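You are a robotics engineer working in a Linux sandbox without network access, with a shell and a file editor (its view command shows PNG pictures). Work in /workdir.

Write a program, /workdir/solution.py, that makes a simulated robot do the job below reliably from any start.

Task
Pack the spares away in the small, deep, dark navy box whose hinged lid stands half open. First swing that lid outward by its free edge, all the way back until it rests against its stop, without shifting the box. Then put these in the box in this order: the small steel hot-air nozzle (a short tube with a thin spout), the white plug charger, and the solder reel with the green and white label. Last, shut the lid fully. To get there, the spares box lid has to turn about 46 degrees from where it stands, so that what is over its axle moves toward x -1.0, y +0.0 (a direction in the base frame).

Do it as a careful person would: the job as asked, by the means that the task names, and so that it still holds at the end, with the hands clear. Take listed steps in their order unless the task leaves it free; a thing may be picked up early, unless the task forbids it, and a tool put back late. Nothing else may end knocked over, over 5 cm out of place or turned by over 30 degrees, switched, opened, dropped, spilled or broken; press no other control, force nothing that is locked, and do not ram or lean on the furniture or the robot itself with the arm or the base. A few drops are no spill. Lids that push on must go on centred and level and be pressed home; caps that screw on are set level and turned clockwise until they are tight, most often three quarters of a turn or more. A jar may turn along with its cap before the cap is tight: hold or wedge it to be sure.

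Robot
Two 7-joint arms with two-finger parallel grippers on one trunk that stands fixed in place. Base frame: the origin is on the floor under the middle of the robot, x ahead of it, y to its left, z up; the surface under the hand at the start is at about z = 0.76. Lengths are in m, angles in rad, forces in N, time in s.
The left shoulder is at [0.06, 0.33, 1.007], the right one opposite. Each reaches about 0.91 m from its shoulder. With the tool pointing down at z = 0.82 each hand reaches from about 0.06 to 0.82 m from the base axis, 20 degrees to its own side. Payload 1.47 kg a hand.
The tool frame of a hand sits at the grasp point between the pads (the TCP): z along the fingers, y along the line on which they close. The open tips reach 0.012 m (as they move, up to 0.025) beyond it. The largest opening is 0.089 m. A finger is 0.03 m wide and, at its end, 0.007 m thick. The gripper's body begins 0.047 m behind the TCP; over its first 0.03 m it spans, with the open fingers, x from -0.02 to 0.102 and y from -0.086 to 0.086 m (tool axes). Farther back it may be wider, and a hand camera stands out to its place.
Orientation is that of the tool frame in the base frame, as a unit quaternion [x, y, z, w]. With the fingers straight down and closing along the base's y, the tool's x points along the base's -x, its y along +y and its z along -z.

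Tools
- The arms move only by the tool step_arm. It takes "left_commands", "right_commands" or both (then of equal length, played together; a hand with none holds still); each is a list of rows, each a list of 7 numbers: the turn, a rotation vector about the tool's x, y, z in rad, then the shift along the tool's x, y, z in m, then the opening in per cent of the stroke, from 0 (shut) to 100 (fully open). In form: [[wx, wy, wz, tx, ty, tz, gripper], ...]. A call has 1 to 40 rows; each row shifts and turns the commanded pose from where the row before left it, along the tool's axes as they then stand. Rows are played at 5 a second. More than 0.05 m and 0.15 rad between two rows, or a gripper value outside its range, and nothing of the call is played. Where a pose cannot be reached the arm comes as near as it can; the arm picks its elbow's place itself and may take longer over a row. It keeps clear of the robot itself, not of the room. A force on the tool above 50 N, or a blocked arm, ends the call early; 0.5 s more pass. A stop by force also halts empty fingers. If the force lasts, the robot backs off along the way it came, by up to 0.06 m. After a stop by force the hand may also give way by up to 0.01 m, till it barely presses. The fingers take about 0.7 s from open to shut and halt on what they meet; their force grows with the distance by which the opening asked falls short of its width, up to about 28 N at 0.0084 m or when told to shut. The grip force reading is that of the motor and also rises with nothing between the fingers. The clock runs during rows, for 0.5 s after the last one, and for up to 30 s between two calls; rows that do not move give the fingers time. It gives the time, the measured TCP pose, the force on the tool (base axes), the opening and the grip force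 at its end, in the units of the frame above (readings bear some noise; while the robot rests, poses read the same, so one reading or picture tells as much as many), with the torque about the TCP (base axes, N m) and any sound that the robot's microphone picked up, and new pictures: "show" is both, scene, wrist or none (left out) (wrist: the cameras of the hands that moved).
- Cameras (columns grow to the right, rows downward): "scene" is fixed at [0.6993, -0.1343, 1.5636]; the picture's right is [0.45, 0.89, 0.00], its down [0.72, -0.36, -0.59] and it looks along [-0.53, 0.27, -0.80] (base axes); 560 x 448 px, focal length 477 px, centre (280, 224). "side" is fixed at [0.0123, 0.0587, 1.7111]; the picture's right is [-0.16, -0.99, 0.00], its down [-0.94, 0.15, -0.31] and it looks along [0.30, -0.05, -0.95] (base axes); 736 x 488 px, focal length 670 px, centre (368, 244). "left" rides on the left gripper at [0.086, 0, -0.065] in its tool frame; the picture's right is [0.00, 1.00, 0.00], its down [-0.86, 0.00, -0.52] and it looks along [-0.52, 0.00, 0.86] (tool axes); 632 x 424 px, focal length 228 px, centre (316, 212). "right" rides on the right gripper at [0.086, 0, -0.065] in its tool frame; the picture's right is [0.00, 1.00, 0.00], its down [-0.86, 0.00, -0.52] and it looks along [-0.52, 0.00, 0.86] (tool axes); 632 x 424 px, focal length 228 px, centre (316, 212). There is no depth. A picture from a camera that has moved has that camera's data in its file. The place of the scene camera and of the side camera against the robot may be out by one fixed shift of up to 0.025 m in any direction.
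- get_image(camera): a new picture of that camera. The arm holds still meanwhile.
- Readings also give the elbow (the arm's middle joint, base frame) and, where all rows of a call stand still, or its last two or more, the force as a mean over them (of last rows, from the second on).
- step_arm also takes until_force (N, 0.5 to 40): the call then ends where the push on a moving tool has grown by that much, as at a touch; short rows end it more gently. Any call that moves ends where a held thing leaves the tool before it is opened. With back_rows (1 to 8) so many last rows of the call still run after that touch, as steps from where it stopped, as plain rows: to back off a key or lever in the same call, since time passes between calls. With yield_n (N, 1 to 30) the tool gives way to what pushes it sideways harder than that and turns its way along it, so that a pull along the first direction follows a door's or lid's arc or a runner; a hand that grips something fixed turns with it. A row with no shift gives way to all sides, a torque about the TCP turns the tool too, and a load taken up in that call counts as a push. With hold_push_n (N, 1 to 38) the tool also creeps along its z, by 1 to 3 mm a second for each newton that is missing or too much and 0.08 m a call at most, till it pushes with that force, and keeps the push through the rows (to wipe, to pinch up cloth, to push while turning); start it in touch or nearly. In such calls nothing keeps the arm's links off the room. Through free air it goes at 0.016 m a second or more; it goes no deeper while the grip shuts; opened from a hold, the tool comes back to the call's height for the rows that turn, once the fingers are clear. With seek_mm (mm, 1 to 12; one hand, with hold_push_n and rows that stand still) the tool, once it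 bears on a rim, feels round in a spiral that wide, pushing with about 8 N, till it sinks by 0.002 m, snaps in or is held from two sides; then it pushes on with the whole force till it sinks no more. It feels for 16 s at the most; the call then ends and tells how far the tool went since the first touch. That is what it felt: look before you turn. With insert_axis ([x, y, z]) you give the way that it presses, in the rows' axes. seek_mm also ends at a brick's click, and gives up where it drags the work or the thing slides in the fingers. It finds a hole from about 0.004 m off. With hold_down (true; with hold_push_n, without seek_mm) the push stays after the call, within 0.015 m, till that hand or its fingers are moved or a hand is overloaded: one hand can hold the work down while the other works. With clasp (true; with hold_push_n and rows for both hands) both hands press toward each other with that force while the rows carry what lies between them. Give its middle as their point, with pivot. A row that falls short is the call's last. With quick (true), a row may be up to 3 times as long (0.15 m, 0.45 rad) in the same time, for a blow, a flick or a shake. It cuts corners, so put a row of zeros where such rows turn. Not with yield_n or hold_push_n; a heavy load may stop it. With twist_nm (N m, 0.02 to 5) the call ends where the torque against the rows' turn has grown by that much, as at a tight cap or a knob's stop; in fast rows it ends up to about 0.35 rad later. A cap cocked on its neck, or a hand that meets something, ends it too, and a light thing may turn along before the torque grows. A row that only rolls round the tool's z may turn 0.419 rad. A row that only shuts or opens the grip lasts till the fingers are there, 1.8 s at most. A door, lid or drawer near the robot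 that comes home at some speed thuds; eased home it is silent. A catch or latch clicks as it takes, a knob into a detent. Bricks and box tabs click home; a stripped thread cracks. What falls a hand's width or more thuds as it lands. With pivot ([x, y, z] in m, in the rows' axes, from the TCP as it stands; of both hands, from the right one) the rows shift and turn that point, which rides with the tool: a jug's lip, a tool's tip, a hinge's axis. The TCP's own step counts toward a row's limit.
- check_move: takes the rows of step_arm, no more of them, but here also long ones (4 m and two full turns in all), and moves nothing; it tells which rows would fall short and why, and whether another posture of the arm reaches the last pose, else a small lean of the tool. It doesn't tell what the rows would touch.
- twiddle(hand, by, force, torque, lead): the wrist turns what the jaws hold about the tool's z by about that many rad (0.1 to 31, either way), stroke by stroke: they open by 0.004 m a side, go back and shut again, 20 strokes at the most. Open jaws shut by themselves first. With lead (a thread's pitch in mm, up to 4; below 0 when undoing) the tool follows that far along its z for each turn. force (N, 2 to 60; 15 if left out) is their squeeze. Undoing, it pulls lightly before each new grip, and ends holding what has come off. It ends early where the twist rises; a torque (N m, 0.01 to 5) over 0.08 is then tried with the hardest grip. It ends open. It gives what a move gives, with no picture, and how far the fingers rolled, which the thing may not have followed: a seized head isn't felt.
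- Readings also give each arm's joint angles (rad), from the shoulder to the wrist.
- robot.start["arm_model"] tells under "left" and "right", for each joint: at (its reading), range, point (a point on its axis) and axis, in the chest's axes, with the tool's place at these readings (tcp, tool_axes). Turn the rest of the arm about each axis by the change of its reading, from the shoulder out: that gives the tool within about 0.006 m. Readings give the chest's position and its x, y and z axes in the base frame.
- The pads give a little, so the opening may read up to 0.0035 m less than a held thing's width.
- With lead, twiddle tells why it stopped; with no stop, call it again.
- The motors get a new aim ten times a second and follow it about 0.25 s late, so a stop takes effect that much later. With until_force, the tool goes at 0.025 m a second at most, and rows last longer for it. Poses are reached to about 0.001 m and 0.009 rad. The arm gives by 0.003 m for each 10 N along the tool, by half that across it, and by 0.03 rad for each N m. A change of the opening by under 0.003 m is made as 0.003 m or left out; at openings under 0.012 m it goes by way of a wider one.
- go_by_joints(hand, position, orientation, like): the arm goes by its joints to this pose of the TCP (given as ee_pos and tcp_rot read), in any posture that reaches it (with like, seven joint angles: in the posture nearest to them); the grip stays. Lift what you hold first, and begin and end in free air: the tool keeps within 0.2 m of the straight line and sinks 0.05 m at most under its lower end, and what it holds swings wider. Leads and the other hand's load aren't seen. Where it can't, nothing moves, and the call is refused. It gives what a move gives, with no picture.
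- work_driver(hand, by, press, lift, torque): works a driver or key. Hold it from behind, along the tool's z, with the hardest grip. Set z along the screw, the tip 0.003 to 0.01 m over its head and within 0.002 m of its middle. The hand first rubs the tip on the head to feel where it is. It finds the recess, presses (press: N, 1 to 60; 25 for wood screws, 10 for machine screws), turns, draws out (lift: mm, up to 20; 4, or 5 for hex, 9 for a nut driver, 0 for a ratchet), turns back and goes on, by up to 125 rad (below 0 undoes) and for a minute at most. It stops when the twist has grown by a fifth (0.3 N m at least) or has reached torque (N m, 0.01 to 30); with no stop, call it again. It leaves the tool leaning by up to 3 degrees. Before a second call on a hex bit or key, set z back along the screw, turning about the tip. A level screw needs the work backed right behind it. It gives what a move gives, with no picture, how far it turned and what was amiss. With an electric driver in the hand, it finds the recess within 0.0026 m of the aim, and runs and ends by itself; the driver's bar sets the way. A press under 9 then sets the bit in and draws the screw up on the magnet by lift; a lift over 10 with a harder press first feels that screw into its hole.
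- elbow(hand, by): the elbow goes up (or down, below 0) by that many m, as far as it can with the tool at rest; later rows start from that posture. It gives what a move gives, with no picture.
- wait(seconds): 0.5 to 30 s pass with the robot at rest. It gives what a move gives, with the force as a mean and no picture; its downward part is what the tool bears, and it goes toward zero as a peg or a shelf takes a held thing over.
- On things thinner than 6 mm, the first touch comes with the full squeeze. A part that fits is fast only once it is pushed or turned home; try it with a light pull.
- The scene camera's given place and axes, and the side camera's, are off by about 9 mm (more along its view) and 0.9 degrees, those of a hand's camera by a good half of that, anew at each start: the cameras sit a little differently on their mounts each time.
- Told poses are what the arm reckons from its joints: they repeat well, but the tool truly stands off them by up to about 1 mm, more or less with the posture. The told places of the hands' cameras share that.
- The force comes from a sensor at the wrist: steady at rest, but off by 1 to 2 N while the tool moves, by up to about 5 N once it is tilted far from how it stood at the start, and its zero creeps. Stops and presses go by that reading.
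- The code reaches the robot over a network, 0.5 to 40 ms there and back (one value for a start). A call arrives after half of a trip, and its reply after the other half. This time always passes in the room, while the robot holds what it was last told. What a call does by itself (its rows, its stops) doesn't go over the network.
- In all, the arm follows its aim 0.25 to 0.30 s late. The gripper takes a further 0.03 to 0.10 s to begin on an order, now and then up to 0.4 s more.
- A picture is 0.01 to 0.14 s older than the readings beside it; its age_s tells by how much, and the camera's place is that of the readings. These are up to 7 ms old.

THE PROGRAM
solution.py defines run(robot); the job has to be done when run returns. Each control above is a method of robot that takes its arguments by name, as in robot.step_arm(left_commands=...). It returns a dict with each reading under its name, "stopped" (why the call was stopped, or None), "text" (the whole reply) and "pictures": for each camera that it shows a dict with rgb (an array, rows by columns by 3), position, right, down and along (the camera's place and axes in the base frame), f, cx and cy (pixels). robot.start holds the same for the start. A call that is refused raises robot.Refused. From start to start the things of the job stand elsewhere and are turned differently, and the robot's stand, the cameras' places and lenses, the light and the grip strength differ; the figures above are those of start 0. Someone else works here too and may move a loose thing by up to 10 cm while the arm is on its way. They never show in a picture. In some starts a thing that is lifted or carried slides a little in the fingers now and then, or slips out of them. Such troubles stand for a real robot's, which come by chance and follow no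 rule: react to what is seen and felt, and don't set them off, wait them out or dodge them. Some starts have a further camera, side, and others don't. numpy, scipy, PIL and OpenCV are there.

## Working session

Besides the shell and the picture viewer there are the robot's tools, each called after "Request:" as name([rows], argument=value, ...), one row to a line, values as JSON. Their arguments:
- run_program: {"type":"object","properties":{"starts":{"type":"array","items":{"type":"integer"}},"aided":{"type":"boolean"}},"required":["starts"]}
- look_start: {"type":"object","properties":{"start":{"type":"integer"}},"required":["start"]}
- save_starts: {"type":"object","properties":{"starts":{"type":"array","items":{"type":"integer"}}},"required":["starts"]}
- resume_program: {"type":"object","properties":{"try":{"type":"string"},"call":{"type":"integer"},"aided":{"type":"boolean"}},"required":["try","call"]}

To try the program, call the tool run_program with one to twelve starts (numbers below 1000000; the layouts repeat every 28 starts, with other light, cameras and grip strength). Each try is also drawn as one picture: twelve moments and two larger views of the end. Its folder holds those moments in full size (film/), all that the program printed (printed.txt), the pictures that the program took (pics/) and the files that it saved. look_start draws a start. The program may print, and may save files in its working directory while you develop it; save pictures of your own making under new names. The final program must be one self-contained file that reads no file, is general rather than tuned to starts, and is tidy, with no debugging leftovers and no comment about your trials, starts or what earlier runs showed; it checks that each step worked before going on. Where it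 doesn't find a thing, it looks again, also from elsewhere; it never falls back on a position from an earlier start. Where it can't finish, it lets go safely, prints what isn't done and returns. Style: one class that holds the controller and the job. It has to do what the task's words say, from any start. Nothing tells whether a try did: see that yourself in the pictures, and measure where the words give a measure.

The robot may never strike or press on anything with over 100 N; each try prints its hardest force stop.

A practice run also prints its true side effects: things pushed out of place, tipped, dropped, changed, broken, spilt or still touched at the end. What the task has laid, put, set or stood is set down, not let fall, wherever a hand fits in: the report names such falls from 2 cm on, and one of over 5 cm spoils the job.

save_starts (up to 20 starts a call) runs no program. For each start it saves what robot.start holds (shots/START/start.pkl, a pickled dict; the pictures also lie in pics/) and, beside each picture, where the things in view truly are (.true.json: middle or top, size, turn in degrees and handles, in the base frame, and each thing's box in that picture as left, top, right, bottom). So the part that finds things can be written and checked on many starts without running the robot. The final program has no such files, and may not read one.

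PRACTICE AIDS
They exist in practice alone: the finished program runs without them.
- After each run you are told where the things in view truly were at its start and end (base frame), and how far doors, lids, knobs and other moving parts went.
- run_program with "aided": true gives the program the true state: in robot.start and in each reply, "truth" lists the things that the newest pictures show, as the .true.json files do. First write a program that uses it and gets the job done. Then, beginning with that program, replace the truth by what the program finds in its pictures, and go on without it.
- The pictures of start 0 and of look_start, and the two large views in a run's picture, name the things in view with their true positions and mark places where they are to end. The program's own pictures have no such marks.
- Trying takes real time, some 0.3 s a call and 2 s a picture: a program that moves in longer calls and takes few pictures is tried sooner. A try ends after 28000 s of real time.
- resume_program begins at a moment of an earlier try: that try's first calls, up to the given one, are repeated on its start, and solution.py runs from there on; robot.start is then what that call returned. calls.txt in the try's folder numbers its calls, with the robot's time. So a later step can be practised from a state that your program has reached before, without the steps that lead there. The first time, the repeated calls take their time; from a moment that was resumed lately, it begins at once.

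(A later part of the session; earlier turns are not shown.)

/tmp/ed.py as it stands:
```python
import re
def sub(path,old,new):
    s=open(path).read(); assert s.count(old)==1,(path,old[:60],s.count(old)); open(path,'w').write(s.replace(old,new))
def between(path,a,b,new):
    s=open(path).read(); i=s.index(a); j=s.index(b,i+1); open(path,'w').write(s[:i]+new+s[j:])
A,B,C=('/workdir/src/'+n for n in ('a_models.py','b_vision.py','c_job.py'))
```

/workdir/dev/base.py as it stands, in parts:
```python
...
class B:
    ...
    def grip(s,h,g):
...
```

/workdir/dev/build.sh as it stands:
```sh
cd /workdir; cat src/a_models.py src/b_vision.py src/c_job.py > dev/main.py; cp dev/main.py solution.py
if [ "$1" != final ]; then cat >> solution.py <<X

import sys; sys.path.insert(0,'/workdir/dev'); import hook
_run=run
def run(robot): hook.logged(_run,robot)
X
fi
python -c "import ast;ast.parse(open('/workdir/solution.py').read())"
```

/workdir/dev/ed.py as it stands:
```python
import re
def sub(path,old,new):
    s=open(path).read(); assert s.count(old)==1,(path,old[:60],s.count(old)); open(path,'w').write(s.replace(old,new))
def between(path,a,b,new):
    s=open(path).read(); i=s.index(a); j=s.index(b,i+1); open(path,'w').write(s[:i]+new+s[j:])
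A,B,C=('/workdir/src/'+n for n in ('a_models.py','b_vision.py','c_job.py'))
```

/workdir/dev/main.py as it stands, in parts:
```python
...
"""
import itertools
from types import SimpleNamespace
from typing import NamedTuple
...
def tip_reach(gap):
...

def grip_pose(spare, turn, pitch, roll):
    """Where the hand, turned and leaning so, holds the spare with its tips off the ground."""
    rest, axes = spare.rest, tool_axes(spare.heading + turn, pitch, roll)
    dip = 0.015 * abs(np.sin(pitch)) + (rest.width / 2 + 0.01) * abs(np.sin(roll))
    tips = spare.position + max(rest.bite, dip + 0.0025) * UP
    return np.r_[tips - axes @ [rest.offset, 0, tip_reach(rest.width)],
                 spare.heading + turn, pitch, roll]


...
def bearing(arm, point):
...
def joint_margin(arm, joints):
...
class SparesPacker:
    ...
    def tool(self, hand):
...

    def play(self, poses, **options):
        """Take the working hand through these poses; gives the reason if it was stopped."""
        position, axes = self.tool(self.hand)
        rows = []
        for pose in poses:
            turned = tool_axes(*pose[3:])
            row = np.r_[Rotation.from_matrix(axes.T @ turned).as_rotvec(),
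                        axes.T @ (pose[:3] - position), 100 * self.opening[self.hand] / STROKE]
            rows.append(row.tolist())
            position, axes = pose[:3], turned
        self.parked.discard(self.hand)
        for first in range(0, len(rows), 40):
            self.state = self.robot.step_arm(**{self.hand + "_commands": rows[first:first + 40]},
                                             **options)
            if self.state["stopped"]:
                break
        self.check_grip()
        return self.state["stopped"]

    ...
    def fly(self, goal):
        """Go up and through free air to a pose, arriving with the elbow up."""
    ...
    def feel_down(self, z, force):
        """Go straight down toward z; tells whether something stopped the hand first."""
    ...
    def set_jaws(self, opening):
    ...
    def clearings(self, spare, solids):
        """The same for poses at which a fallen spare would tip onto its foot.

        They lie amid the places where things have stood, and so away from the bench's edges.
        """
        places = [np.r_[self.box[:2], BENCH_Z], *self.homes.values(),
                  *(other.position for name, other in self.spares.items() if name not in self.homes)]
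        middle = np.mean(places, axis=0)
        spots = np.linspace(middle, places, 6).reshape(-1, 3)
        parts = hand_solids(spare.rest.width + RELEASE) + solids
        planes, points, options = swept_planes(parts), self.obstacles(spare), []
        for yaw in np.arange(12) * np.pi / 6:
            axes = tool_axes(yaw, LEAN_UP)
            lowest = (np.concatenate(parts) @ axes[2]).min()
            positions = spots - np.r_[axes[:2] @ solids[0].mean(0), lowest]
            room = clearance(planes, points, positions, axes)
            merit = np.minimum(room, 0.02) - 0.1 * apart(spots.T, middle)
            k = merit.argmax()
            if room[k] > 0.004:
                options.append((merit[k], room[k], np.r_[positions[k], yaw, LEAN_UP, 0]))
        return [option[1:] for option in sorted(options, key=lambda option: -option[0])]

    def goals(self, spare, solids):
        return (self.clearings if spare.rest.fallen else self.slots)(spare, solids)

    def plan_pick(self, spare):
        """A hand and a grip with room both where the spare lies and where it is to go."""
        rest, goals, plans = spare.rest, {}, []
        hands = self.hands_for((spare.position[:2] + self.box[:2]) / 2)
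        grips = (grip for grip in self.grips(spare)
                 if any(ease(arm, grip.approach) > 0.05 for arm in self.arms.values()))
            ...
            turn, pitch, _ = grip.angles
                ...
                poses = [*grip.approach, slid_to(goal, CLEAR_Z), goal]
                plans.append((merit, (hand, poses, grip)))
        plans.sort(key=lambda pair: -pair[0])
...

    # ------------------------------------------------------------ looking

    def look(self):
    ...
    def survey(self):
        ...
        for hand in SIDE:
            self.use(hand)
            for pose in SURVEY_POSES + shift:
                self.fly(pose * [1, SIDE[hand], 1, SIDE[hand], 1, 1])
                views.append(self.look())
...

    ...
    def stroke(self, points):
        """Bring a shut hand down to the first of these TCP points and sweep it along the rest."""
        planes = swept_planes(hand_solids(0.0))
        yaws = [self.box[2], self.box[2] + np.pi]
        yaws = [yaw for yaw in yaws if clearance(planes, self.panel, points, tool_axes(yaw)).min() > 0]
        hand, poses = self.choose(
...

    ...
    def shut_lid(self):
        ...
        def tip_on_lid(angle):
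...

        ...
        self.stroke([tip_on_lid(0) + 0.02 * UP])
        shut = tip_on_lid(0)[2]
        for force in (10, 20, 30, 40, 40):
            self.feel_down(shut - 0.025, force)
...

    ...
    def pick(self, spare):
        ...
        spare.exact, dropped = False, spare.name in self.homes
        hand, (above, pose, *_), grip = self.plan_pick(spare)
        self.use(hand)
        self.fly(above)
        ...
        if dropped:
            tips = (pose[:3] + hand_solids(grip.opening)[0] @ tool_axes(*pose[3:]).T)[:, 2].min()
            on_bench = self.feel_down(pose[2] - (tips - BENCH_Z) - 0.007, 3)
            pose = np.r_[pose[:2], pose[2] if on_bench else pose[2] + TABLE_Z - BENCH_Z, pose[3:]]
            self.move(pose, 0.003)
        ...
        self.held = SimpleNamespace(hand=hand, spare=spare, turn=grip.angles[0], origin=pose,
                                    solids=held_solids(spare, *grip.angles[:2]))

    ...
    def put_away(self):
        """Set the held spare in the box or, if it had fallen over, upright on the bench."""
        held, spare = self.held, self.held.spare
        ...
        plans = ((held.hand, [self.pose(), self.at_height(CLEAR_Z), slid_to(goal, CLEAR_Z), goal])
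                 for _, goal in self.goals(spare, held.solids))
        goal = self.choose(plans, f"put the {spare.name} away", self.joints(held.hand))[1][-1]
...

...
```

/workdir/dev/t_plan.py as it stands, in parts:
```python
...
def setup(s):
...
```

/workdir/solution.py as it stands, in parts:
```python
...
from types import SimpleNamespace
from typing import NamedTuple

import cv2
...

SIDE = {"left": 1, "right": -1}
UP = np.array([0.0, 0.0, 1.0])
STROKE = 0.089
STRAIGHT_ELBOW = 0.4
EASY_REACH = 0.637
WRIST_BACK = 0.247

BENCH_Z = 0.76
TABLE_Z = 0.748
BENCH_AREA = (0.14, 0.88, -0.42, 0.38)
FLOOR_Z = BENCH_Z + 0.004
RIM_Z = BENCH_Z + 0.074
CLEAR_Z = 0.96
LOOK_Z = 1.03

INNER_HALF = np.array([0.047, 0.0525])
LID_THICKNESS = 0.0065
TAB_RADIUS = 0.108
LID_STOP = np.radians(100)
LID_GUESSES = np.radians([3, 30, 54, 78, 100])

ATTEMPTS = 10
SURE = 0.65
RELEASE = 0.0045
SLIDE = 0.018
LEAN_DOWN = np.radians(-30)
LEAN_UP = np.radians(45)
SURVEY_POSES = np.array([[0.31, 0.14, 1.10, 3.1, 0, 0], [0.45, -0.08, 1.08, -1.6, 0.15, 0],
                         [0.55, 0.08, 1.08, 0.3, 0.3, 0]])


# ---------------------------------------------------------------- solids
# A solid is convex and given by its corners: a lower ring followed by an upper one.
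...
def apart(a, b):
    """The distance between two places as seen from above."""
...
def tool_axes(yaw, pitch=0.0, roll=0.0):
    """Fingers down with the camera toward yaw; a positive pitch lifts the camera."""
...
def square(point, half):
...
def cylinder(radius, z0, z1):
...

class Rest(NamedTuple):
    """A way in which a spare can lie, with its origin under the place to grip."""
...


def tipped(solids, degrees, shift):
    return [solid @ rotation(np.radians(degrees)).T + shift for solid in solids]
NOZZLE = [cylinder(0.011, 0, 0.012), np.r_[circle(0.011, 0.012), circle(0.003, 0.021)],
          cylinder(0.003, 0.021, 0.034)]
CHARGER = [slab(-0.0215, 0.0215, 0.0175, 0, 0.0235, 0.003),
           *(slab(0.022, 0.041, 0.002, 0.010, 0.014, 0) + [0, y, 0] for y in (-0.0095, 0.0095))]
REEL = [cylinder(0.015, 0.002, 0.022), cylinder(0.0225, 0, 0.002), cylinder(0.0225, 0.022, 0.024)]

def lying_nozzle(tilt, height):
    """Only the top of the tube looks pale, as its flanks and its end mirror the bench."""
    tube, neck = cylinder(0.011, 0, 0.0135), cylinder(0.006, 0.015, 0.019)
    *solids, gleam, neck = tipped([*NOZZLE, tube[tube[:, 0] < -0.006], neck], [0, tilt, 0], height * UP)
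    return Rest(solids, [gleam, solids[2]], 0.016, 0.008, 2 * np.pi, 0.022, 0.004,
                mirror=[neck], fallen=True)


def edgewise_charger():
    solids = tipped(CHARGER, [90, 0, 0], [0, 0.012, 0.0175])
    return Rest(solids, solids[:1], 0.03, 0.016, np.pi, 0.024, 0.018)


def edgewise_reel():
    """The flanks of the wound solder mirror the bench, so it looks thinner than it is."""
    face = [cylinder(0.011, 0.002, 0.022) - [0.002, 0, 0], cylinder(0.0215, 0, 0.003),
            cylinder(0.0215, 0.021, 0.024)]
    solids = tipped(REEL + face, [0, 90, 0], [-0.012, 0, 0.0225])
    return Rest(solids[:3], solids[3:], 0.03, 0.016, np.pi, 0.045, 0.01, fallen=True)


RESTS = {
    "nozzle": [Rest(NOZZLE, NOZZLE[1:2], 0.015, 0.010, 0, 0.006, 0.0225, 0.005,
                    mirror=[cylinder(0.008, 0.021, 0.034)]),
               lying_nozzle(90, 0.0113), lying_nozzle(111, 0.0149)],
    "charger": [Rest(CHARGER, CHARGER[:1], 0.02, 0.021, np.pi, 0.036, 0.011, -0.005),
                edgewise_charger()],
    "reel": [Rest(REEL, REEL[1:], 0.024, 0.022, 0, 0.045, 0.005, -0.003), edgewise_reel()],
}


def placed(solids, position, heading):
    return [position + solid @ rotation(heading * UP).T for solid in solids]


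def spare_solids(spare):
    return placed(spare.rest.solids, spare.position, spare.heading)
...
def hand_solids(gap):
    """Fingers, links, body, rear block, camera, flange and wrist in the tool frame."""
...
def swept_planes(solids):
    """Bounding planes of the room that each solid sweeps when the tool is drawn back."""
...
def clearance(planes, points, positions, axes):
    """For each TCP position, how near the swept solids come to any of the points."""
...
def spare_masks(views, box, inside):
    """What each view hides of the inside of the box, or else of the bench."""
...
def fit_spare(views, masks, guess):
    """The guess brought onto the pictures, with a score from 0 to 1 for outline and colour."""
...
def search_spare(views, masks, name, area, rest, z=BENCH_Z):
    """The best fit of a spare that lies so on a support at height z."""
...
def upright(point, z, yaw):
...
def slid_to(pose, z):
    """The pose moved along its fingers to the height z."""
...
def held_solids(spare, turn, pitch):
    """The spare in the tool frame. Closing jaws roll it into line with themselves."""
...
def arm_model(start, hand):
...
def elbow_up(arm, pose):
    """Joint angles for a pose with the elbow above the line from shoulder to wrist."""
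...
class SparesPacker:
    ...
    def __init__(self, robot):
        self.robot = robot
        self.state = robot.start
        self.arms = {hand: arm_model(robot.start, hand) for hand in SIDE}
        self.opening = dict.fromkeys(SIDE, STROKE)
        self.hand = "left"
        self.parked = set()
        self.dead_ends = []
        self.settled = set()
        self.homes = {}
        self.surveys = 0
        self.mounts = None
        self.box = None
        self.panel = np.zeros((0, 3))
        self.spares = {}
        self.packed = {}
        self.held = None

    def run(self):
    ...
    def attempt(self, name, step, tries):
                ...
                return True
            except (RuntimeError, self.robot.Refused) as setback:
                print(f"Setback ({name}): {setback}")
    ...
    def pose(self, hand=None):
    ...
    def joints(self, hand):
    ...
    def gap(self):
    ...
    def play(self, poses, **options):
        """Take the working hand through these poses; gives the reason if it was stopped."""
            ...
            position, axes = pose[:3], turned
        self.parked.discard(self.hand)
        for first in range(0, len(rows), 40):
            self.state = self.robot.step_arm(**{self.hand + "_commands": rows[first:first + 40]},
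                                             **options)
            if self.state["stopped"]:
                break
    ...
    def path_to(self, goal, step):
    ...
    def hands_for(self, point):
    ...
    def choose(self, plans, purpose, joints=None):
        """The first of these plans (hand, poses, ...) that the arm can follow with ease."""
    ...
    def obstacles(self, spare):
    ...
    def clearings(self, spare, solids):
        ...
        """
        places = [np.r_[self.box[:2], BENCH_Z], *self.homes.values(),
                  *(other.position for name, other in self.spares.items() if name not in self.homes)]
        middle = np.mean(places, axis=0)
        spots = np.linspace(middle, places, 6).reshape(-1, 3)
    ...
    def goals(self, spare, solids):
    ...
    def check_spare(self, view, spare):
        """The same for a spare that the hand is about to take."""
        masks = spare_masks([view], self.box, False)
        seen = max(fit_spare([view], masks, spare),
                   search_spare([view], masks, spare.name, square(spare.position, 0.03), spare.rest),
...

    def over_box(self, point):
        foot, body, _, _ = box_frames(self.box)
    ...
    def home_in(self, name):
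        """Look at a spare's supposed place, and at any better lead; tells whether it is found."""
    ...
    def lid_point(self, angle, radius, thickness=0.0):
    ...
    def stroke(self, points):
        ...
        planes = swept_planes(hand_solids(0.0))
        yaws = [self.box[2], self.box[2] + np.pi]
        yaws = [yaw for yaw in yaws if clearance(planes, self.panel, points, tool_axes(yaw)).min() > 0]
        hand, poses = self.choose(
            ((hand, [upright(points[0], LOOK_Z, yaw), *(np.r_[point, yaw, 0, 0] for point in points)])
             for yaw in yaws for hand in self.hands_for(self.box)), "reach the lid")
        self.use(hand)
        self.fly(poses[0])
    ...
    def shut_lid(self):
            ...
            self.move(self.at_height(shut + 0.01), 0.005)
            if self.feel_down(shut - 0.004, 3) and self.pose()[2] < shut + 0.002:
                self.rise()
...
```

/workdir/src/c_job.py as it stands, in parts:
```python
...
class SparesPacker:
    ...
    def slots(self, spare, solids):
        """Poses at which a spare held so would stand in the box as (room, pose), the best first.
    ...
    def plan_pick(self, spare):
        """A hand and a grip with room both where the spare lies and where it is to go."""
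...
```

```bash
cd /workdir; cat > /tmp/e15.py <<'E'
import sys; sys.path.insert(0,'/workdir/dev')
from ed import *
sub(A,'''from typing import NamedTuple
''','')
between(A,'''class Rest(NamedTuple):''','''def tipped(''','''def rest_of(solids, face, level, size, period, width, bite, offset=0.0, mirror=(), fallen=False):
    """A way in which a spare can lie, with its origin under the place to grip."""
    return SimpleNamespace(
        solids=solids,  # its shape
        face=face,      # the solids that look pale from above, the main one first
        level=level,    # the height of that face
        size=size,      # about its radius
        period=period,  # the turn after which it looks the same; 0 if round, else gripped along y
        width=width,    # the jaws' gap on it
        bite=bite,      # how high the finger tips hold it
        offset=offset,  # how far it sits toward the camera's side of the pads
        mirror=mirror,  # room in which polished steel shows no edges of its own
        fallen=fallen)  # whether it has to be stood up first; its top then points along x


''')
between(A,'''def lying_nozzle(''','''def placed(''','''def lying_nozzle(tilt, height):
    """Only the top of the tube looks pale, as its flanks and its end mirror the bench."""
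    tube, neck = cylinder(0.011, 0, 0.0135), cylinder(0.006, 0.015, 0.019)
    *solids, gleam, neck = tipped([*NOZZLE, tube[tube[:, 0] < -0.006], neck],
                                  [0, tilt, 0], height * UP)
    return rest_of(solids, [gleam, solids[2]], level=0.016, size=0.008, period=2 * np.pi,
                   width=0.022, bite=0.004, mirror=[neck], fallen=True)


def edgewise_charger():
    solids = tipped(CHARGER, [90, 0, 0], [0, 0.012, 0.0175])
    return rest_of(solids, solids[:1], level=0.03, size=0.016, period=np.pi, width=0.024, bite=0.018)


def edgewise_reel():
    """The flanks of the wound solder mirror the bench, so it looks thinner than it is."""
    face = [cylinder(0.011, 0.002, 0.022) - [0.002, 0, 0], cylinder(0.0215, 0, 0.003),
            cylinder(0.0215, 0.021, 0.024)]
    solids = tipped(REEL + face, [0, 90, 0], [-0.012, 0, 0.0225])
    return rest_of(solids[:3], solids[3:], level=0.03, size=0.016, period=np.pi,
                   width=0.045, bite=0.01, fallen=True)


# The spares in the order of packing, each with its usual rest first.
RESTS = {
    "nozzle": [rest_of(NOZZLE, NOZZLE[1:2], level=0.015, size=0.010, period=0, width=0.006,
                       bite=0.0225, offset=0.005, mirror=[cylinder(0.008, 0.021, 0.034)]),
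               lying_nozzle(90, 0.0113), lying_nozzle(111, 0.0149)],
    "charger": [rest_of(CHARGER, CHARGER[:1], level=0.02, size=0.021, period=np.pi, width=0.036,
                        bite=0.011, offset=-0.005), edgewise_charger()],
    "reel": [rest_of(REEL, REEL[1:], level=0.024, size=0.022, period=0, width=0.045,
                     bite=0.005, offset=-0.003), edgewise_reel()],
}


''')
sub(C,'''            except (RuntimeError, self.robot.Refused) as setback:''','''            except (RuntimeError, ValueError, self.robot.Refused) as setback:''')
sub(C,'''        self.parked.discard(self.hand)
        try:
            self.state = self.robot.go_by_joints(
                hand=self.hand, position=pose[:3].tolist(), like=elbow_up(arm, pose).tolist(),
''','''        posture = elbow_up(arm, pose)
        if posture is None:
            posture = self.joints(self.hand)
        self.parked.discard(self.hand)
        try:
            self.state = self.robot.go_by_joints(
                hand=self.hand, position=pose[:3].tolist(), like=posture.tolist(),
''')
sub(C,'''self.pose()[2] < shut + 0.002:''','''self.pose()[2] < shut + 0.003:''')
between(A,'''SIDE = {"left"''','''# ---------------------------------------------------------------- solids''','''SIDE = {"left": 1, "right": -1}
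UP = np.array([0.0, 0.0, 1.0])
STROKE = 0.089
STRAIGHT_ELBOW = 0.4    # the least bend to leave in an elbow
EASY_REACH = 0.637      # from shoulder to wrist, with the elbow still well bent
WRIST_BACK = 0.247      # from the TCP back to the wrist

BENCH_Z = 0.76
TABLE_Z = 0.748         # the lower top next to the bench
BENCH_AREA = (0.14, 0.88, -0.42, 0.38)
FLOOR_Z = BENCH_Z + 0.004
RIM_Z = BENCH_Z + 0.074
CLEAR_Z = 0.96          # from here on the hand goes by a planned line
LOOK_Z = 1.03           # above all things

INNER_HALF = np.array([0.047, 0.0525])
LID_THICKNESS = 0.0065
TAB_RADIUS = 0.108
LID_STOP = np.radians(100)
LID_GUESSES = np.radians([3, 30, 54, 78, 100])

ATTEMPTS = 10
SURE = 0.65             # the score from which a spare counts as recognised
RELEASE = 0.0045        # how far the jaws open to let go
SLIDE = 0.018           # how far a spare may slide down in the fingers
LEAN_DOWN = np.radians(-30)  # a fallen spare is gripped leaning so ...
LEAN_UP = np.radians(45)     # ... and set down leaning so, which stands it up
SURVEY_POSES = np.array([[0.31, 0.14, 1.10, 3.1, 0, 0], [0.45, -0.08, 1.08, -1.6, 0.15, 0],
                         [0.55, 0.08, 1.08, 0.3, 0.3, 0]])


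''')
E
python /tmp/e15.py; sh dev/build.sh final; awk 'length>100{print NR": "$0}' solution.py; wc -l solution.py; python -m pyflakes solution.py 2>&1 | head
```

```text
176:     return rest_of(solids, solids[:1], level=0.03, size=0.016, period=np.pi, width=0.024, bite=0.018)
262:             np.maximum(outside, points @ face[:3] + (face[3] - positions @ face[:3])[:, None], outside)
406:     """Each hand camera's mount error, such that all views agree on the bench; None if they don't."""
728:     wrist = pose[:3] - WRIST_BACK * fingers - 0.076 * across / np.linalg.norm(across) - arm.points[0]
740:     return -np.pi if joints is None else np.min([joints - arm.limits[:, 0], arm.limits[:, 1] - joints])
759:         joints = joints + jacobian.T @ np.linalg.solve(jacobian @ jacobian.T + 1e-4 * np.eye(6), error)
1004:                 high, low = (clearance(planes, points[part], pose[:3], axes)[0] for part in (tall, ~tall))
1053:                   *(other.position for name, other in self.spares.items() if name not in self.homes)]
1082:                 goals[hold] = self.goals(spare, held_solids(spare, *hold))[:12 if rest.fallen else 3]
1188:                    search_spare([view], masks, spare.name, square(spare.position, 0.03), spare.rest),
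1192:             if self.home_in(spare.name) and apart(self.spares[spare.name].position, spare.position) < 0.003:
1242:         yaws = [yaw for yaw in yaws if clearance(planes, self.panel, points, tool_axes(yaw)).min() > 0]
1244:             ((hand, [upright(points[0], LOOK_Z, yaw), *(np.r_[point, yaw, 0, 0] for point in points)])
1263:             arc = [self.lid_point(angle, TAB_RADIUS) + 0.015 * front + 0.013 * UP for angle in angles]
1338:         planes, points = swept_planes(hand_solids(self.gap()) + slid), self.obstacles(self.held.spare)
1352:             borne = self.play(self.path_to(slid_to(goal, goal[2] - 0.004), 0.003), until_force=force)
1386 solution.py
python3.13: No module named pyflakes
```

```bash
cd /workdir; cat > /tmp/e16.py <<'E'
import sys; sys.path.insert(0,'/workdir/dev')
from ed import *
sub(A,'''level=0.03, size=0.016, period=np.pi, width=0.024, bite=0.018)''','''level=0.03, size=0.016, period=np.pi,
                   width=0.024, bite=0.018)''')
sub(A,'''            np.maximum(outside, points @ face[:3] + (face[3] - positions @ face[:3])[:, None], outside)
''','''            beyond = points @ face[:3] + (face[3] - positions @ face[:3])[:, None]
            np.maximum(outside, beyond, outside)
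''')
sub(B,'''    """Each hand camera's mount error, such that all views agree on the bench; None if they don't."""''','''    """Each hand camera's mount error, such that all views agree on the bench; else None."""''')
sub(C,'''    wrist = pose[:3] - WRIST_BACK * fingers - 0.076 * across / np.linalg.norm(across) - arm.points[0]
''','''    across /= np.linalg.norm(across)
    wrist = pose[:3] - WRIST_BACK * fingers - 0.076 * across - arm.points[0]
''')
sub(C,'''    return -np.pi if joints is None else np.min([joints - arm.limits[:, 0], arm.limits[:, 1] - joints])
''','''    if joints is None:
        return -np.pi
    return np.min([joints - arm.limits[:, 0], arm.limits[:, 1] - joints])
''')
sub(C,'''        joints = joints + jacobian.T @ np.linalg.solve(jacobian @ jacobian.T + 1e-4 * np.eye(6), error)
''','''        damped = jacobian @ jacobian.T + 1e-4 * np.eye(6)
        joints = joints + jacobian.T @ np.linalg.solve(damped, error)
''')
sub(C,'''                high, low = (clearance(planes, points[part], pose[:3], axes)[0] for part in (tall, ~tall))
''','''                high, low = (clearance(planes, points[part], pose[:3], axes)[0]
                             for part in (tall, ~tall))
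''')
sub(C,'''        places = [np.r_[self.box[:2], BENCH_Z], *self.homes.values(),
                  *(other.position for name, other in self.spares.items() if name not in self.homes)]
''','''        places = [np.r_[self.box[:2], BENCH_Z],
                  *(self.homes.get(name, other.position) for name, other in self.spares.items())]
''')
sub(C,'''                goals[hold] = self.goals(spare, held_solids(spare, *hold))[:12 if rest.fallen else 3]
''','''                count = 12 if rest.fallen else 3
                goals[hold] = self.goals(spare, held_solids(spare, *hold))[:count]
''')
between(C,'''        masks = spare_masks([view], self.box, False)
        seen = max(''','''    def over_box(''','''        name, place = spare.name, spare.position
        masks = spare_masks([view], self.box, False)
        seen = max(fit_spare([view], masks, spare),
                   search_spare([view], masks, name, square(place, 0.03), spare.rest),
                   key=lambda fit: fit.score)
        if name not in self.settled and (seen.score < 0.3 or apart(seen.position, place) > 0.007):
            if self.home_in(name) and apart(self.spares[name].position, place) < 0.003:
                self.settled.add(name)
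            raise RuntimeError(f"the {name} seemed to have moved")

''')
sub(C,'''        yaws = [self.box[2], self.box[2] + np.pi]
        yaws = [yaw for yaw in yaws if clearance(planes, self.panel, points, tool_axes(yaw)).min() > 0]
        hand, poses = self.choose(
            ((hand, [upright(points[0], LOOK_Z, yaw), *(np.r_[point, yaw, 0, 0] for point in points)])
             for yaw in yaws for hand in self.hands_for(self.box)), "reach the lid")
''','''        paths = [[upright(points[0], LOOK_Z, yaw), *(np.r_[point, yaw, 0, 0] for point in points)]
                 for yaw in (self.box[2], self.box[2] + np.pi)
                 if clearance(planes, self.panel, points, tool_axes(yaw)).min() > 0]
        hand, poses = self.choose(
            ((hand, path) for path in paths for hand in self.hands_for(self.box)), "reach the lid")
''')
sub(C,'''            arc = [self.lid_point(angle, TAB_RADIUS) + 0.015 * front + 0.013 * UP for angle in angles]
''','''            arc = [self.lid_point(angle, TAB_RADIUS) + 0.015 * front + 0.013 * UP
                   for angle in angles]
''')
sub(C,'''        planes, points = swept_planes(hand_solids(self.gap()) + slid), self.obstacles(self.held.spare)
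''','''        planes = swept_planes(hand_solids(self.gap()) + slid)
        points = self.obstacles(self.held.spare)
''')
sub(C,'''            borne = self.play(self.path_to(slid_to(goal, goal[2] - 0.004), 0.003), until_force=force)
''','''            path = self.path_to(slid_to(goal, goal[2] - 0.004), 0.003)
            borne = self.play(path, until_force=force)
''')
sub(C,'''        self.robot = robot
        self.state = robot.start
        self.arms = {hand: arm_model(robot.start, hand) for hand in SIDE}
        self.opening = dict.fromkeys(SIDE, STROKE)
        self.hand = "left"
        self.parked = set()
        self.dead_ends = []
        self.settled = set()
        self.homes = {}
        self.surveys = 0
        self.mounts = None
        self.box = None
        self.panel = np.zeros((0, 3))
        self.spares = {}
        self.packed = {}
        self.held = None
''','''        self.robot = robot
        self.state = robot.start
        self.arms = {hand: arm_model(robot.start, hand) for hand in SIDE}
        self.opening = dict.fromkeys(SIDE, STROKE)
        self.hand = "left"             # the working hand
        self.parked = set()            # the hands that are out of the way
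        self.dead_ends = []            # (hand, pose) that could not be reached
        self.surveys = 0
        self.mounts = None             # the hand cameras' mount errors
        self.box = None
        self.panel = np.zeros((0, 3))  # top points of the tall panel
        self.spares = {}               # each spare as last seen
        self.settled = set()           # things that a second look has found unmoved
        self.homes = {}                # where each spare was first picked up
        self.packed = {}               # where each spare lies in the box
        self.held = None
''')
E
python /tmp/e16.py; sh dev/build.sh final; awk 'length>100{print NR": "$0}' solution.py; cat dev/t_plan.py; echo ------; cat dev/t_room.py
```

```text
from main import *
from geo import shot,truth
import time
NAME={'nozzle':'spare hot-air nozzle','charger':'plug charger','reel':'solder reel'}
def setup(s):
    T=truth(s); P=SparesPacker(SimpleNamespace(start=shot(s))); b=T['navy spares box']
    P.box=np.array([*b['centre'][:2],np.radians(b['yaw']-90),LID_STOP])
    for n in RESTS:
        t=T[NAME[n]]; h=np.radians(t['yaw']); c=np.array([*t['centre'][:2],.76])-(n=='charger')*.009*direction(h)
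        P.spares[n]=SimpleNamespace(name=n,rest=RESTS[n][0],position=c,heading=h)
    return P
if __name__=='__main__':
  for s in range(28):
    P=setup(s); o='%d'%s; t=time.time()
    for n in RESTS:
        sp=P.spares[n]
        try:
            hand,poses,g=P.plan_pick(sp); sl=poses[-1]; H=held_solids(sp,*g.angles[:2]); room=[r for r,p in P.slots(sp,H) if abs(p[3]-sl[3])<1e-6]
            o+=' | %s p%.0f r%.0f o%.0f > y%.0f %.1f'%(hand[0],*np.degrees(g.angles[1:]),(g.opening-sp.rest.width)*1e3,np.degrees(sl[3]-P.box[2]),room[0]*1e3)
            m=sl[:3]+tool_axes(sl[3])@H[0].mean(0); sp.position=np.r_[m[:2],FLOOR_Z]; sp.heading=sl[3]-g.angles[0]; P.packed[n]=sp.position
        except RuntimeError as e: o+=' | %s FAIL'%(n); P.packed[n]=np.r_[P.box[:2],0]
    print(o,'%.0fs'%(time.time()-t))
------
from t_plan import *
import multiprocessing as mp, pickle
from scipy.spatial import cKDTree
def case(a):
    s,n,k,seed=a; rng=np.random.default_rng(seed); P=setup(s); names=list(RESTS)
    for m in names[:names.index(n)]:
        P.spares[m].position=np.r_[(box_mouth(P.box)[2]*.65+.35*np.r_[P.box[:2],0])[:2] if m=='nozzle' else P.box[:2],FLOOR_Z]; P.packed[m]=P.spares[m].position
    sp=P.spares[n]; P.homes[n]=sp.position.copy(); sp.rest=RESTS[n][k]
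    body=along_ring(box_solids(P.box)[0][8:])
    others=np.concatenate([body]+[spare_points(P.spares[m]) for m in names[names.index(n)+1:]])[:,:2]
    while True:
        sp.position=P.homes[n]+rng.uniform(.03,.10)*direction(rng.uniform(0,7)); sp.heading=rng.uniform(-3,3)
        gap=cKDTree(others).query(spare_points(sp)[:,:2])[0].min()
        if gap>.003 and not P.over_box(sp.position) and cKDTree(others).query(sp.position[:2])[0]>.02: break
    try: P.plan_pick(sp); ok=True
    except RuntimeError: ok=False
    return (s,n,k,seed,ok,gap,(len(P.grips(sp)),sp.position[:2].round(2).tolist(),P.box[:2].round(2).tolist()) if not ok else 1)
if __name__=='__main__':
    A=[(s,n,k,1000*j+s) for s in range(28) for n in RESTS for k in (0,1) for j in range(2 if k==0 else 1)]
    R=mp.Pool(2).map(case,A); pickle.dump(R,open('room.pkl','wb'))
    for n in RESTS:
        for k in (0,1):
            r=[x for x in R if x[1:3]==(n,k)]; print(n,k,len(r),'fail',[(x[0],round(1e3*x[5]),x[6]) for x in r if not x[4]])
```

```bash
cd /workdir/dev; cat > t_rand.py <<'E'
from t_plan import *
import multiprocessing as mp, sys
S=[setup(s) for s in range(28)]
B=np.array([P.box for P in S]); 
dbox=min(apart(P.box,sp.position) for P in S for sp in P.spares.values())
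dsp=min(apart(a.position,b.position) for P in S for a,b in itertools.combinations(P.spares.values(),2))
class Stop(Exception): pass
def case(seed):
    rng=np.random.default_rng(seed); s=seed%28; P=setup(s); Q=S[s]
    pts=np.array([Q.box[:2]]+[v.position[:2] for v in Q.spares.values()])
    # same bench as layout s: x within its things' span (at least .2 wide), y over the usual span
    mx=(pts[:,0].min()+pts[:,0].max())/2; x0,x1=max(.21,mx-.13),mx+.13
    P.box=np.array([rng.uniform(x0+.02,x1-.02),rng.uniform(-.12,.17),rng.uniform(-np.pi,np.pi),np.radians(53.8)])
    done=[]
    for n in RESTS:
        for _ in range(9999):
            p=np.array([rng.uniform(x0,x1),rng.uniform(*((-.23,.05) if n=='reel' else (-.12,.25))),.76])
            if apart(p,P.box)>dbox and all(apart(p,q)>dsp for q in done): break
        done.append(p); P.spares[n].position=p; P.spares[n].heading=rng.uniform(-3.14,3.14)
    bad=[]
    def use(h): raise Stop
    P.use=use
    for nm,f,a in (('open',P.open_lid,53.8),('shut',P.shut_lid,100),('press',P.shut_lid,3)):
        P.box[3]=np.radians(a)
        try: f()
        except Stop: pass
        except RuntimeError: bad.append(nm)
    P.box[3]=LID_STOP; low=[]
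    for n in RESTS:
        sp=P.spares[n]
        try:
            hand,poses,g=P.plan_pick(sp); sl=poses[-1]; H=held_solids(sp,*g.angles[:2]); room=[r for r,p in P.slots(sp,H) if abs(p[3]-sl[3])<1e-6][0]
            if room<.003 or g.merit<-.003: low.append((n,round(1e3*float(room),1),round(1e3*float(g.merit),1)))
            m=sl[:3]+tool_axes(sl[3])@H[0].mean(0); sp.position=np.r_[m[:2],FLOOR_Z]; sp.heading=sl[3]-g.angles[0]; P.packed[n]=sp.position
        except RuntimeError as e: bad.append(n); P.packed[n]=np.r_[P.box[:2],0]; sp.position=np.r_[P.box[:2],FLOOR_Z]
    return seed,bad,low,P.box.round(2).tolist(),[d[:2].round(2).tolist() for d in done]
if __name__=='__main__':
    print('box x',B[:,0].min(),B[:,0].max(),'y',B[:,1].min(),B[:,1].max(),'dbox',dbox,'dsp',dsp)
    R=mp.Pool(2).map(case,range(int(sys.argv[1]),int(sys.argv[2])))
    for r in R:
        if r[1]: print('FAIL',*r)
    print(len(R),'low:',[(r[0],r[2]) for r in R if r[2]])
E
OMP_NUM_THREADS=1 timeout 570 python t_rand.py 0 224 | cut -c1-1500
```

```text
box x 0.234 0.634 y -0.12 0.162 dbox 0.10012991560967185 dsp 0.05677783533561778
FAIL 13 ['shut', 'reel'] [] [0.68, 0.13, 1.95, 1.75] [[0.54, -0.09], [0.63, -0.12], [0.72, -0.15]]
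FAIL 41 ['open', 'shut'] [] [0.7, 0.1, -2.35, 1.75] [[0.56, 0.07], [0.66, 0.2], [0.58, -0.06]]
FAIL 125 ['open', 'press', 'reel'] [] [0.67, 0.02, -0.69, 1.75] [[0.51, -0.08], [0.67, 0.2], [0.66, -0.17]]
FAIL 153 ['open', 'shut', 'charger', 'reel'] [] [0.69, 0.04, -2.44, 1.75] [[0.62, 0.22], [0.49, 0.19], [0.69, -0.12]]
FAIL 181 ['open', 'reel'] [] [0.66, 0.05, -0.32, 1.75] [[0.62, 0.21], [0.56, 0.0], [0.71, -0.11]]
224 low: [(51, [('charger', 2.1, 13.6)]), (126, [('charger', 1.9, 13.5)])]
```

```bash
cd /workdir; cmp solution.py dev/main.py && echo "solution.py = final build"; tail -3 solution.py; cp -r src bak/src_tidy; cd dev; cat > /tmp/t2.py <<'E'
import sys; sys.path.insert(0,'/workdir/dev')
from t_plan import *
xs=[]
for s in range(28):
    P=setup(s); pts=np.array([P.box[:2]]+[v.position[:2] for v in P.spares.values()]); xs.append((round(P.box[0],2),round(pts[:,0].max(),2)))
print(sorted(xs)[-6:], sorted(x[1] for x in xs)[-6:])
P=setup(13); arm=P.arms['left']; print(arm.limits.round(2).tolist())
for z in (0.80,0.87,0.955):
    r=[x for x in np.arange(.5,.95,.005) if joint_margin(arm,elbow_up(arm,upright((x,.1),z,0)))>.05]
    r2=[x for x in np.arange(.5,.95,.005) if joint_margin(arm,elbow_up(arm,np.array([x,.1,z,-.35,.3,0])))>.05]
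    print(z,max(r).round(3),max(r2).round(3))
E
python /tmp/t2.py
```

```text
solution.py = final build

def run(robot):
    SparesPacker(robot).run()
[(np.float64(0.47), np.float64(0.54)), (np.float64(0.48), np.float64(0.48)), (np.float64(0.48), np.float64(0.48)), (np.float64(0.51), np.float64(0.51)), (np.float64(0.52), np.float64(0.52)), (np.float64(0.63), np.float64(0.7))] [np.float64(0.51), np.float64(0.52), np.float64(0.54), np.float64(0.56), np.float64(0.58), np.float64(0.7)]
[[-3.05, 3.05], [-2.02, 2.06], [-3.05, 3.05], [0.4, 3.16], [-3.05, 3.05], [-1.66, 3.11], [-3.05, 3.05]]
0.8 0.745 0.82
0.87 0.735 0.815
0.955 0.715 0.795
```

```bash
cd /workdir; cat > /tmp/e17.py <<'E'
import sys; sys.path.insert(0,'/workdir/dev')
from ed import *
sub(C,'''def grip_pose(spare,''','''def leaning(point, yaw, toward, lean):
    """The shut hand with its tips where they'd be if it stood upright there, pointing outward."""
    angles = yaw, lean * np.cos(toward - yaw), lean * np.sin(toward - yaw)
    return np.r_[point - tip_reach(0.0) * (UP + tool_axes(*angles)[:, 2]), angles]


def grip_pose(spare,''')
between(C,'''        planes = swept_planes(hand_solids(0.0))
        paths =''','''        self.use(hand)
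        self.fly(poses[0])
        self.set_jaws(0.0)''','''        planes, plans = swept_planes(hand_solids(0.0)), []
        for lean, yaw, hand in itertools.product((0, 0.15, 0.3), (self.box[2], self.box[2] + np.pi),
                                                 self.hands_for(self.box)):
            toward = bearing(self.arms[hand], self.box)
            path = np.array([leaning(point, yaw, toward, lean) for point in points])
            if clearance(planes, self.panel, path[:, :3], tool_axes(*path[0, 3:])).min() > 0:
                plans.append((hand, [slid_to(path[0], LOOK_Z), *path]))
        hand, poses = self.choose(plans, "reach the lid")
''')
sub(C,'''        """Bring a shut hand down to the first of these TCP points and sweep it along the rest."""''',
'''        """Bring a shut hand down to the first of these TCP points and sweep it along the rest.

        The hand leans only where it could not reach otherwise.
        """''')
sub(C,'''    def play(self, poses, **options):''','''    def tips_z(self):
        position, axes = self.tool(self.hand)
        return position[2] + (hand_solids(self.gap())[0] @ axes[2]).min()

    def play(self, poses, **options):''')
sub(C,'''        shut = tip_on_lid(0)[2]
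''','''        shut = RIM_Z + LID_THICKNESS + self.pose()[2] - self.tips_z()
''')
sub(C,'''            tips = (pose[:3] + hand_solids(grip.opening)[0] @ tool_axes(*pose[3:]).T)[:, 2].min()
            on_bench = self.feel_down(pose[2] - (tips - BENCH_Z) - 0.007, 3)
''','''            on_bench = self.feel_down(pose[2] - (self.tips_z() - BENCH_Z) - 0.007, 3)
''')
sub(C,'''        """The same for poses at which a fallen spare would tip onto its foot.
''','''        """The same for poses at which it would come to stand on the bench, even if it had fallen.
''')
sub(C,'''        planes, points, options = swept_planes(parts), self.obstacles(spare), []
        for yaw in np.arange(12) * np.pi / 6:
            axes = tool_axes(yaw, LEAN_UP)
''','''        planes, points, options = swept_planes(parts), self.obstacles(spare), []
        pitch = spare.rest.fallen * LEAN_UP
        for yaw in np.arange(12) * np.pi / 6:
            axes = tool_axes(yaw, pitch)
''')
sub(C,'''np.r_[positions[k], yaw, LEAN_UP, 0]''','''np.r_[positions[k], yaw, pitch, 0]''')
between(C,'''    def goals(self, spare, solids):''','''        hands = self.hands_for((spare.position''','''    def plan_pick(self, spare, goals_of):
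        """A hand and a grip with room both where the spare lies and at one of its goals."""
        rest, goals, plans = spare.rest, {}, []
''')
sub(C,'''                count = 12 if rest.fallen else 3
                goals[hold] = self.goals(spare, held_solids(spare, *hold))[:count]
''','''                count = 3 if goals_of == self.slots else 12
                goals[hold] = goals_of(spare, held_solids(spare, *hold))[:count]
''')
sub(C,'''                plans.append((merit, (hand, poses, grip)))''','''                plans.append((merit, (hand, poses, grip, goals_of)))''')
sub(C,'''    # ------------------------------------------------------------ looking
''','''    def plan_move(self, spare):
        """Straight into the box or else, if it has fallen or no hand can, first to a clearing."""
        if not spare.rest.fallen:
            with contextlib.suppress(RuntimeError):
                return self.plan_pick(spare, self.slots)
        return self.plan_pick(spare, self.clearings)

    # ------------------------------------------------------------ looking
''')
sub(A,'''import itertools
''','''import contextlib
import itertools
''')
sub(C,'''        hand, (above, pose, *_), grip = self.plan_pick(spare)
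''','''        hand, (above, pose, *_), grip, goals_of = self.plan_move(spare)
''')
sub(C,'''                                    solids=held_solids(spare, *grip.angles[:2]))''','''                                    solids=held_solids(spare, *grip.angles[:2]), goals_of=goals_of)''')
sub(C,'''        """Set the held spare in the box or, if it had fallen over, upright on the bench."""''','''        """Set the held spare down at the best of its goals."""''')
sub(C,'''in self.goals(spare, held.solids))''','''in held.goals_of(spare, held.solids))''')
E
python /tmp/e17.py; sh dev/build.sh final; awk 'length>100{print NR": "$0}' solution.py; cd dev; sed -i 's/hand,poses,g=P.plan_pick(sp)/hand,poses,g,_=P.plan_pick(sp,P.slots)/' t_plan.py; sed -i 's/P.plan_pick(sp)/P.plan_move(sp)/' t_room.py
python - <<'E'
s=open('t_rand.py').read()
s=s.replace("hand,poses,g=P.plan_pick(sp);","""hand,poses,g,go=P.plan_move(sp)
            if go!=P.slots:
                sl=poses[-1]; H=held_solids(sp,*g.angles[:2]); P.homes[n]=sp.position; sp.position=np.r_[(sl[:3]+tool_axes(sl[3])@H[0].mean(0))[:2],.76]; sp.heading=sl[3]-g.angles[0]
                low.append((n,'relay')); hand,poses,g,go=P.plan_pick(sp,P.slots)
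            pass;""").replace("range(int(sys.argv[1]),int(sys.argv[2]))","range(*map(int,sys.argv[1:]))")
open('t_rand.py','w').write(s)
from main import *
for yaw in (0,1,2.5):
    p=leaning(np.array([0,0,1.]),yaw,0.5,0.3); f=tool_axes(*p[3:])[:,2]; print(np.arctan2(f[1],f[0]).round(2),np.arccos(-f[2]).round(2),(p[:3]+f*tip_reach(0)).round(4))
E
OMP_NUM_THREADS=1 timeout 500 python t_rand.py 13 1133 28 | cut -c1-900
```

```text
0.51 0.3 [0.     0.     0.9757]
0.49 0.3 [0.     0.     0.9757]
0.51 0.3 [0.     0.     0.9757]
box x 0.234 0.634 y -0.12 0.162 dbox 0.10012991560967185 dsp 0.05677783533561778
FAIL 13 ['reel'] [] [0.68, 0.13, 1.95, 1.75] [[0.54, -0.09], [0.63, -0.12], [0.72, -0.15]]
FAIL 153 ['charger'] [('charger', 'relay'), ('reel', 'relay')] [0.69, 0.04, -2.44, 1.75] [[0.62, 0.22], [0.49, 0.19], [0.69, -0.12]]
FAIL 181 ['reel'] [('reel', 'relay')] [0.66, 0.05, -0.32, 1.75] [[0.62, 0.21], [0.56, 0.0], [0.71, -0.11]]
FAIL 657 ['reel'] [('charger', 0.3, 7.6), ('reel', 'relay')] [0.67, 0.08, 1.27, 1.75] [[0.7, 0.19], [0.64, -0.02], [0.67, -0.2]]
FAIL 1077 ['nozzle', 'charger', 'reel'] [('nozzle', 'relay'), ('charger', 'relay'), ('reel', 'relay')] [0.69, -0.1, -1.69, 1.75] [[0.65, 0.24], [0.7, 0.06], [0.6, 0.03]]
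40 low: [(125, [('reel', 'relay')]), (153, [('charger', 'relay'), ('reel', 'relay')]), (181, [('reel', 'relay')]), (293, [('reel', 'relay')]), (349, [('charger', 2.0, 13.6)]), (405, [('nozzle', 'relay')]), (461, [('charger', 2.0, 12.7)]), (489, [('reel', 'relay')]), (601, [('nozzle', 'relay'), ('charger', 'relay'), ('charger', 3.0, 11.5)]), (629, [('nozzle', 'relay')]), (657, [('charger', 0.3, 7.6), ('reel', 'relay')]), (769, [('charger', 2.5, 11.5)]), (1077, [('nozzle', 'relay'), ('charger', 'relay'), ('reel', 'relay')]), (1105, [('charger', 2.1, 6.1)])]
```

```bash
cd /workdir; sh dev/build.sh; python - <<'E'
s=open('/workdir/solution.py').read()
assert s.count("(0, 0.15, 0.3)")==1
s=s.replace("(0, 0.15, 0.3)","(0.3,)")
o="""        if not spare.rest.fallen:
            with contextlib"""
assert s.count(o)==1
s=s.replace(o,"""        if not spare.rest.fallen and spare.name in self.homes:
            with contextlib""")
open('/workdir/solution.py','w').write(s)
E
```

```text
(no output)
```

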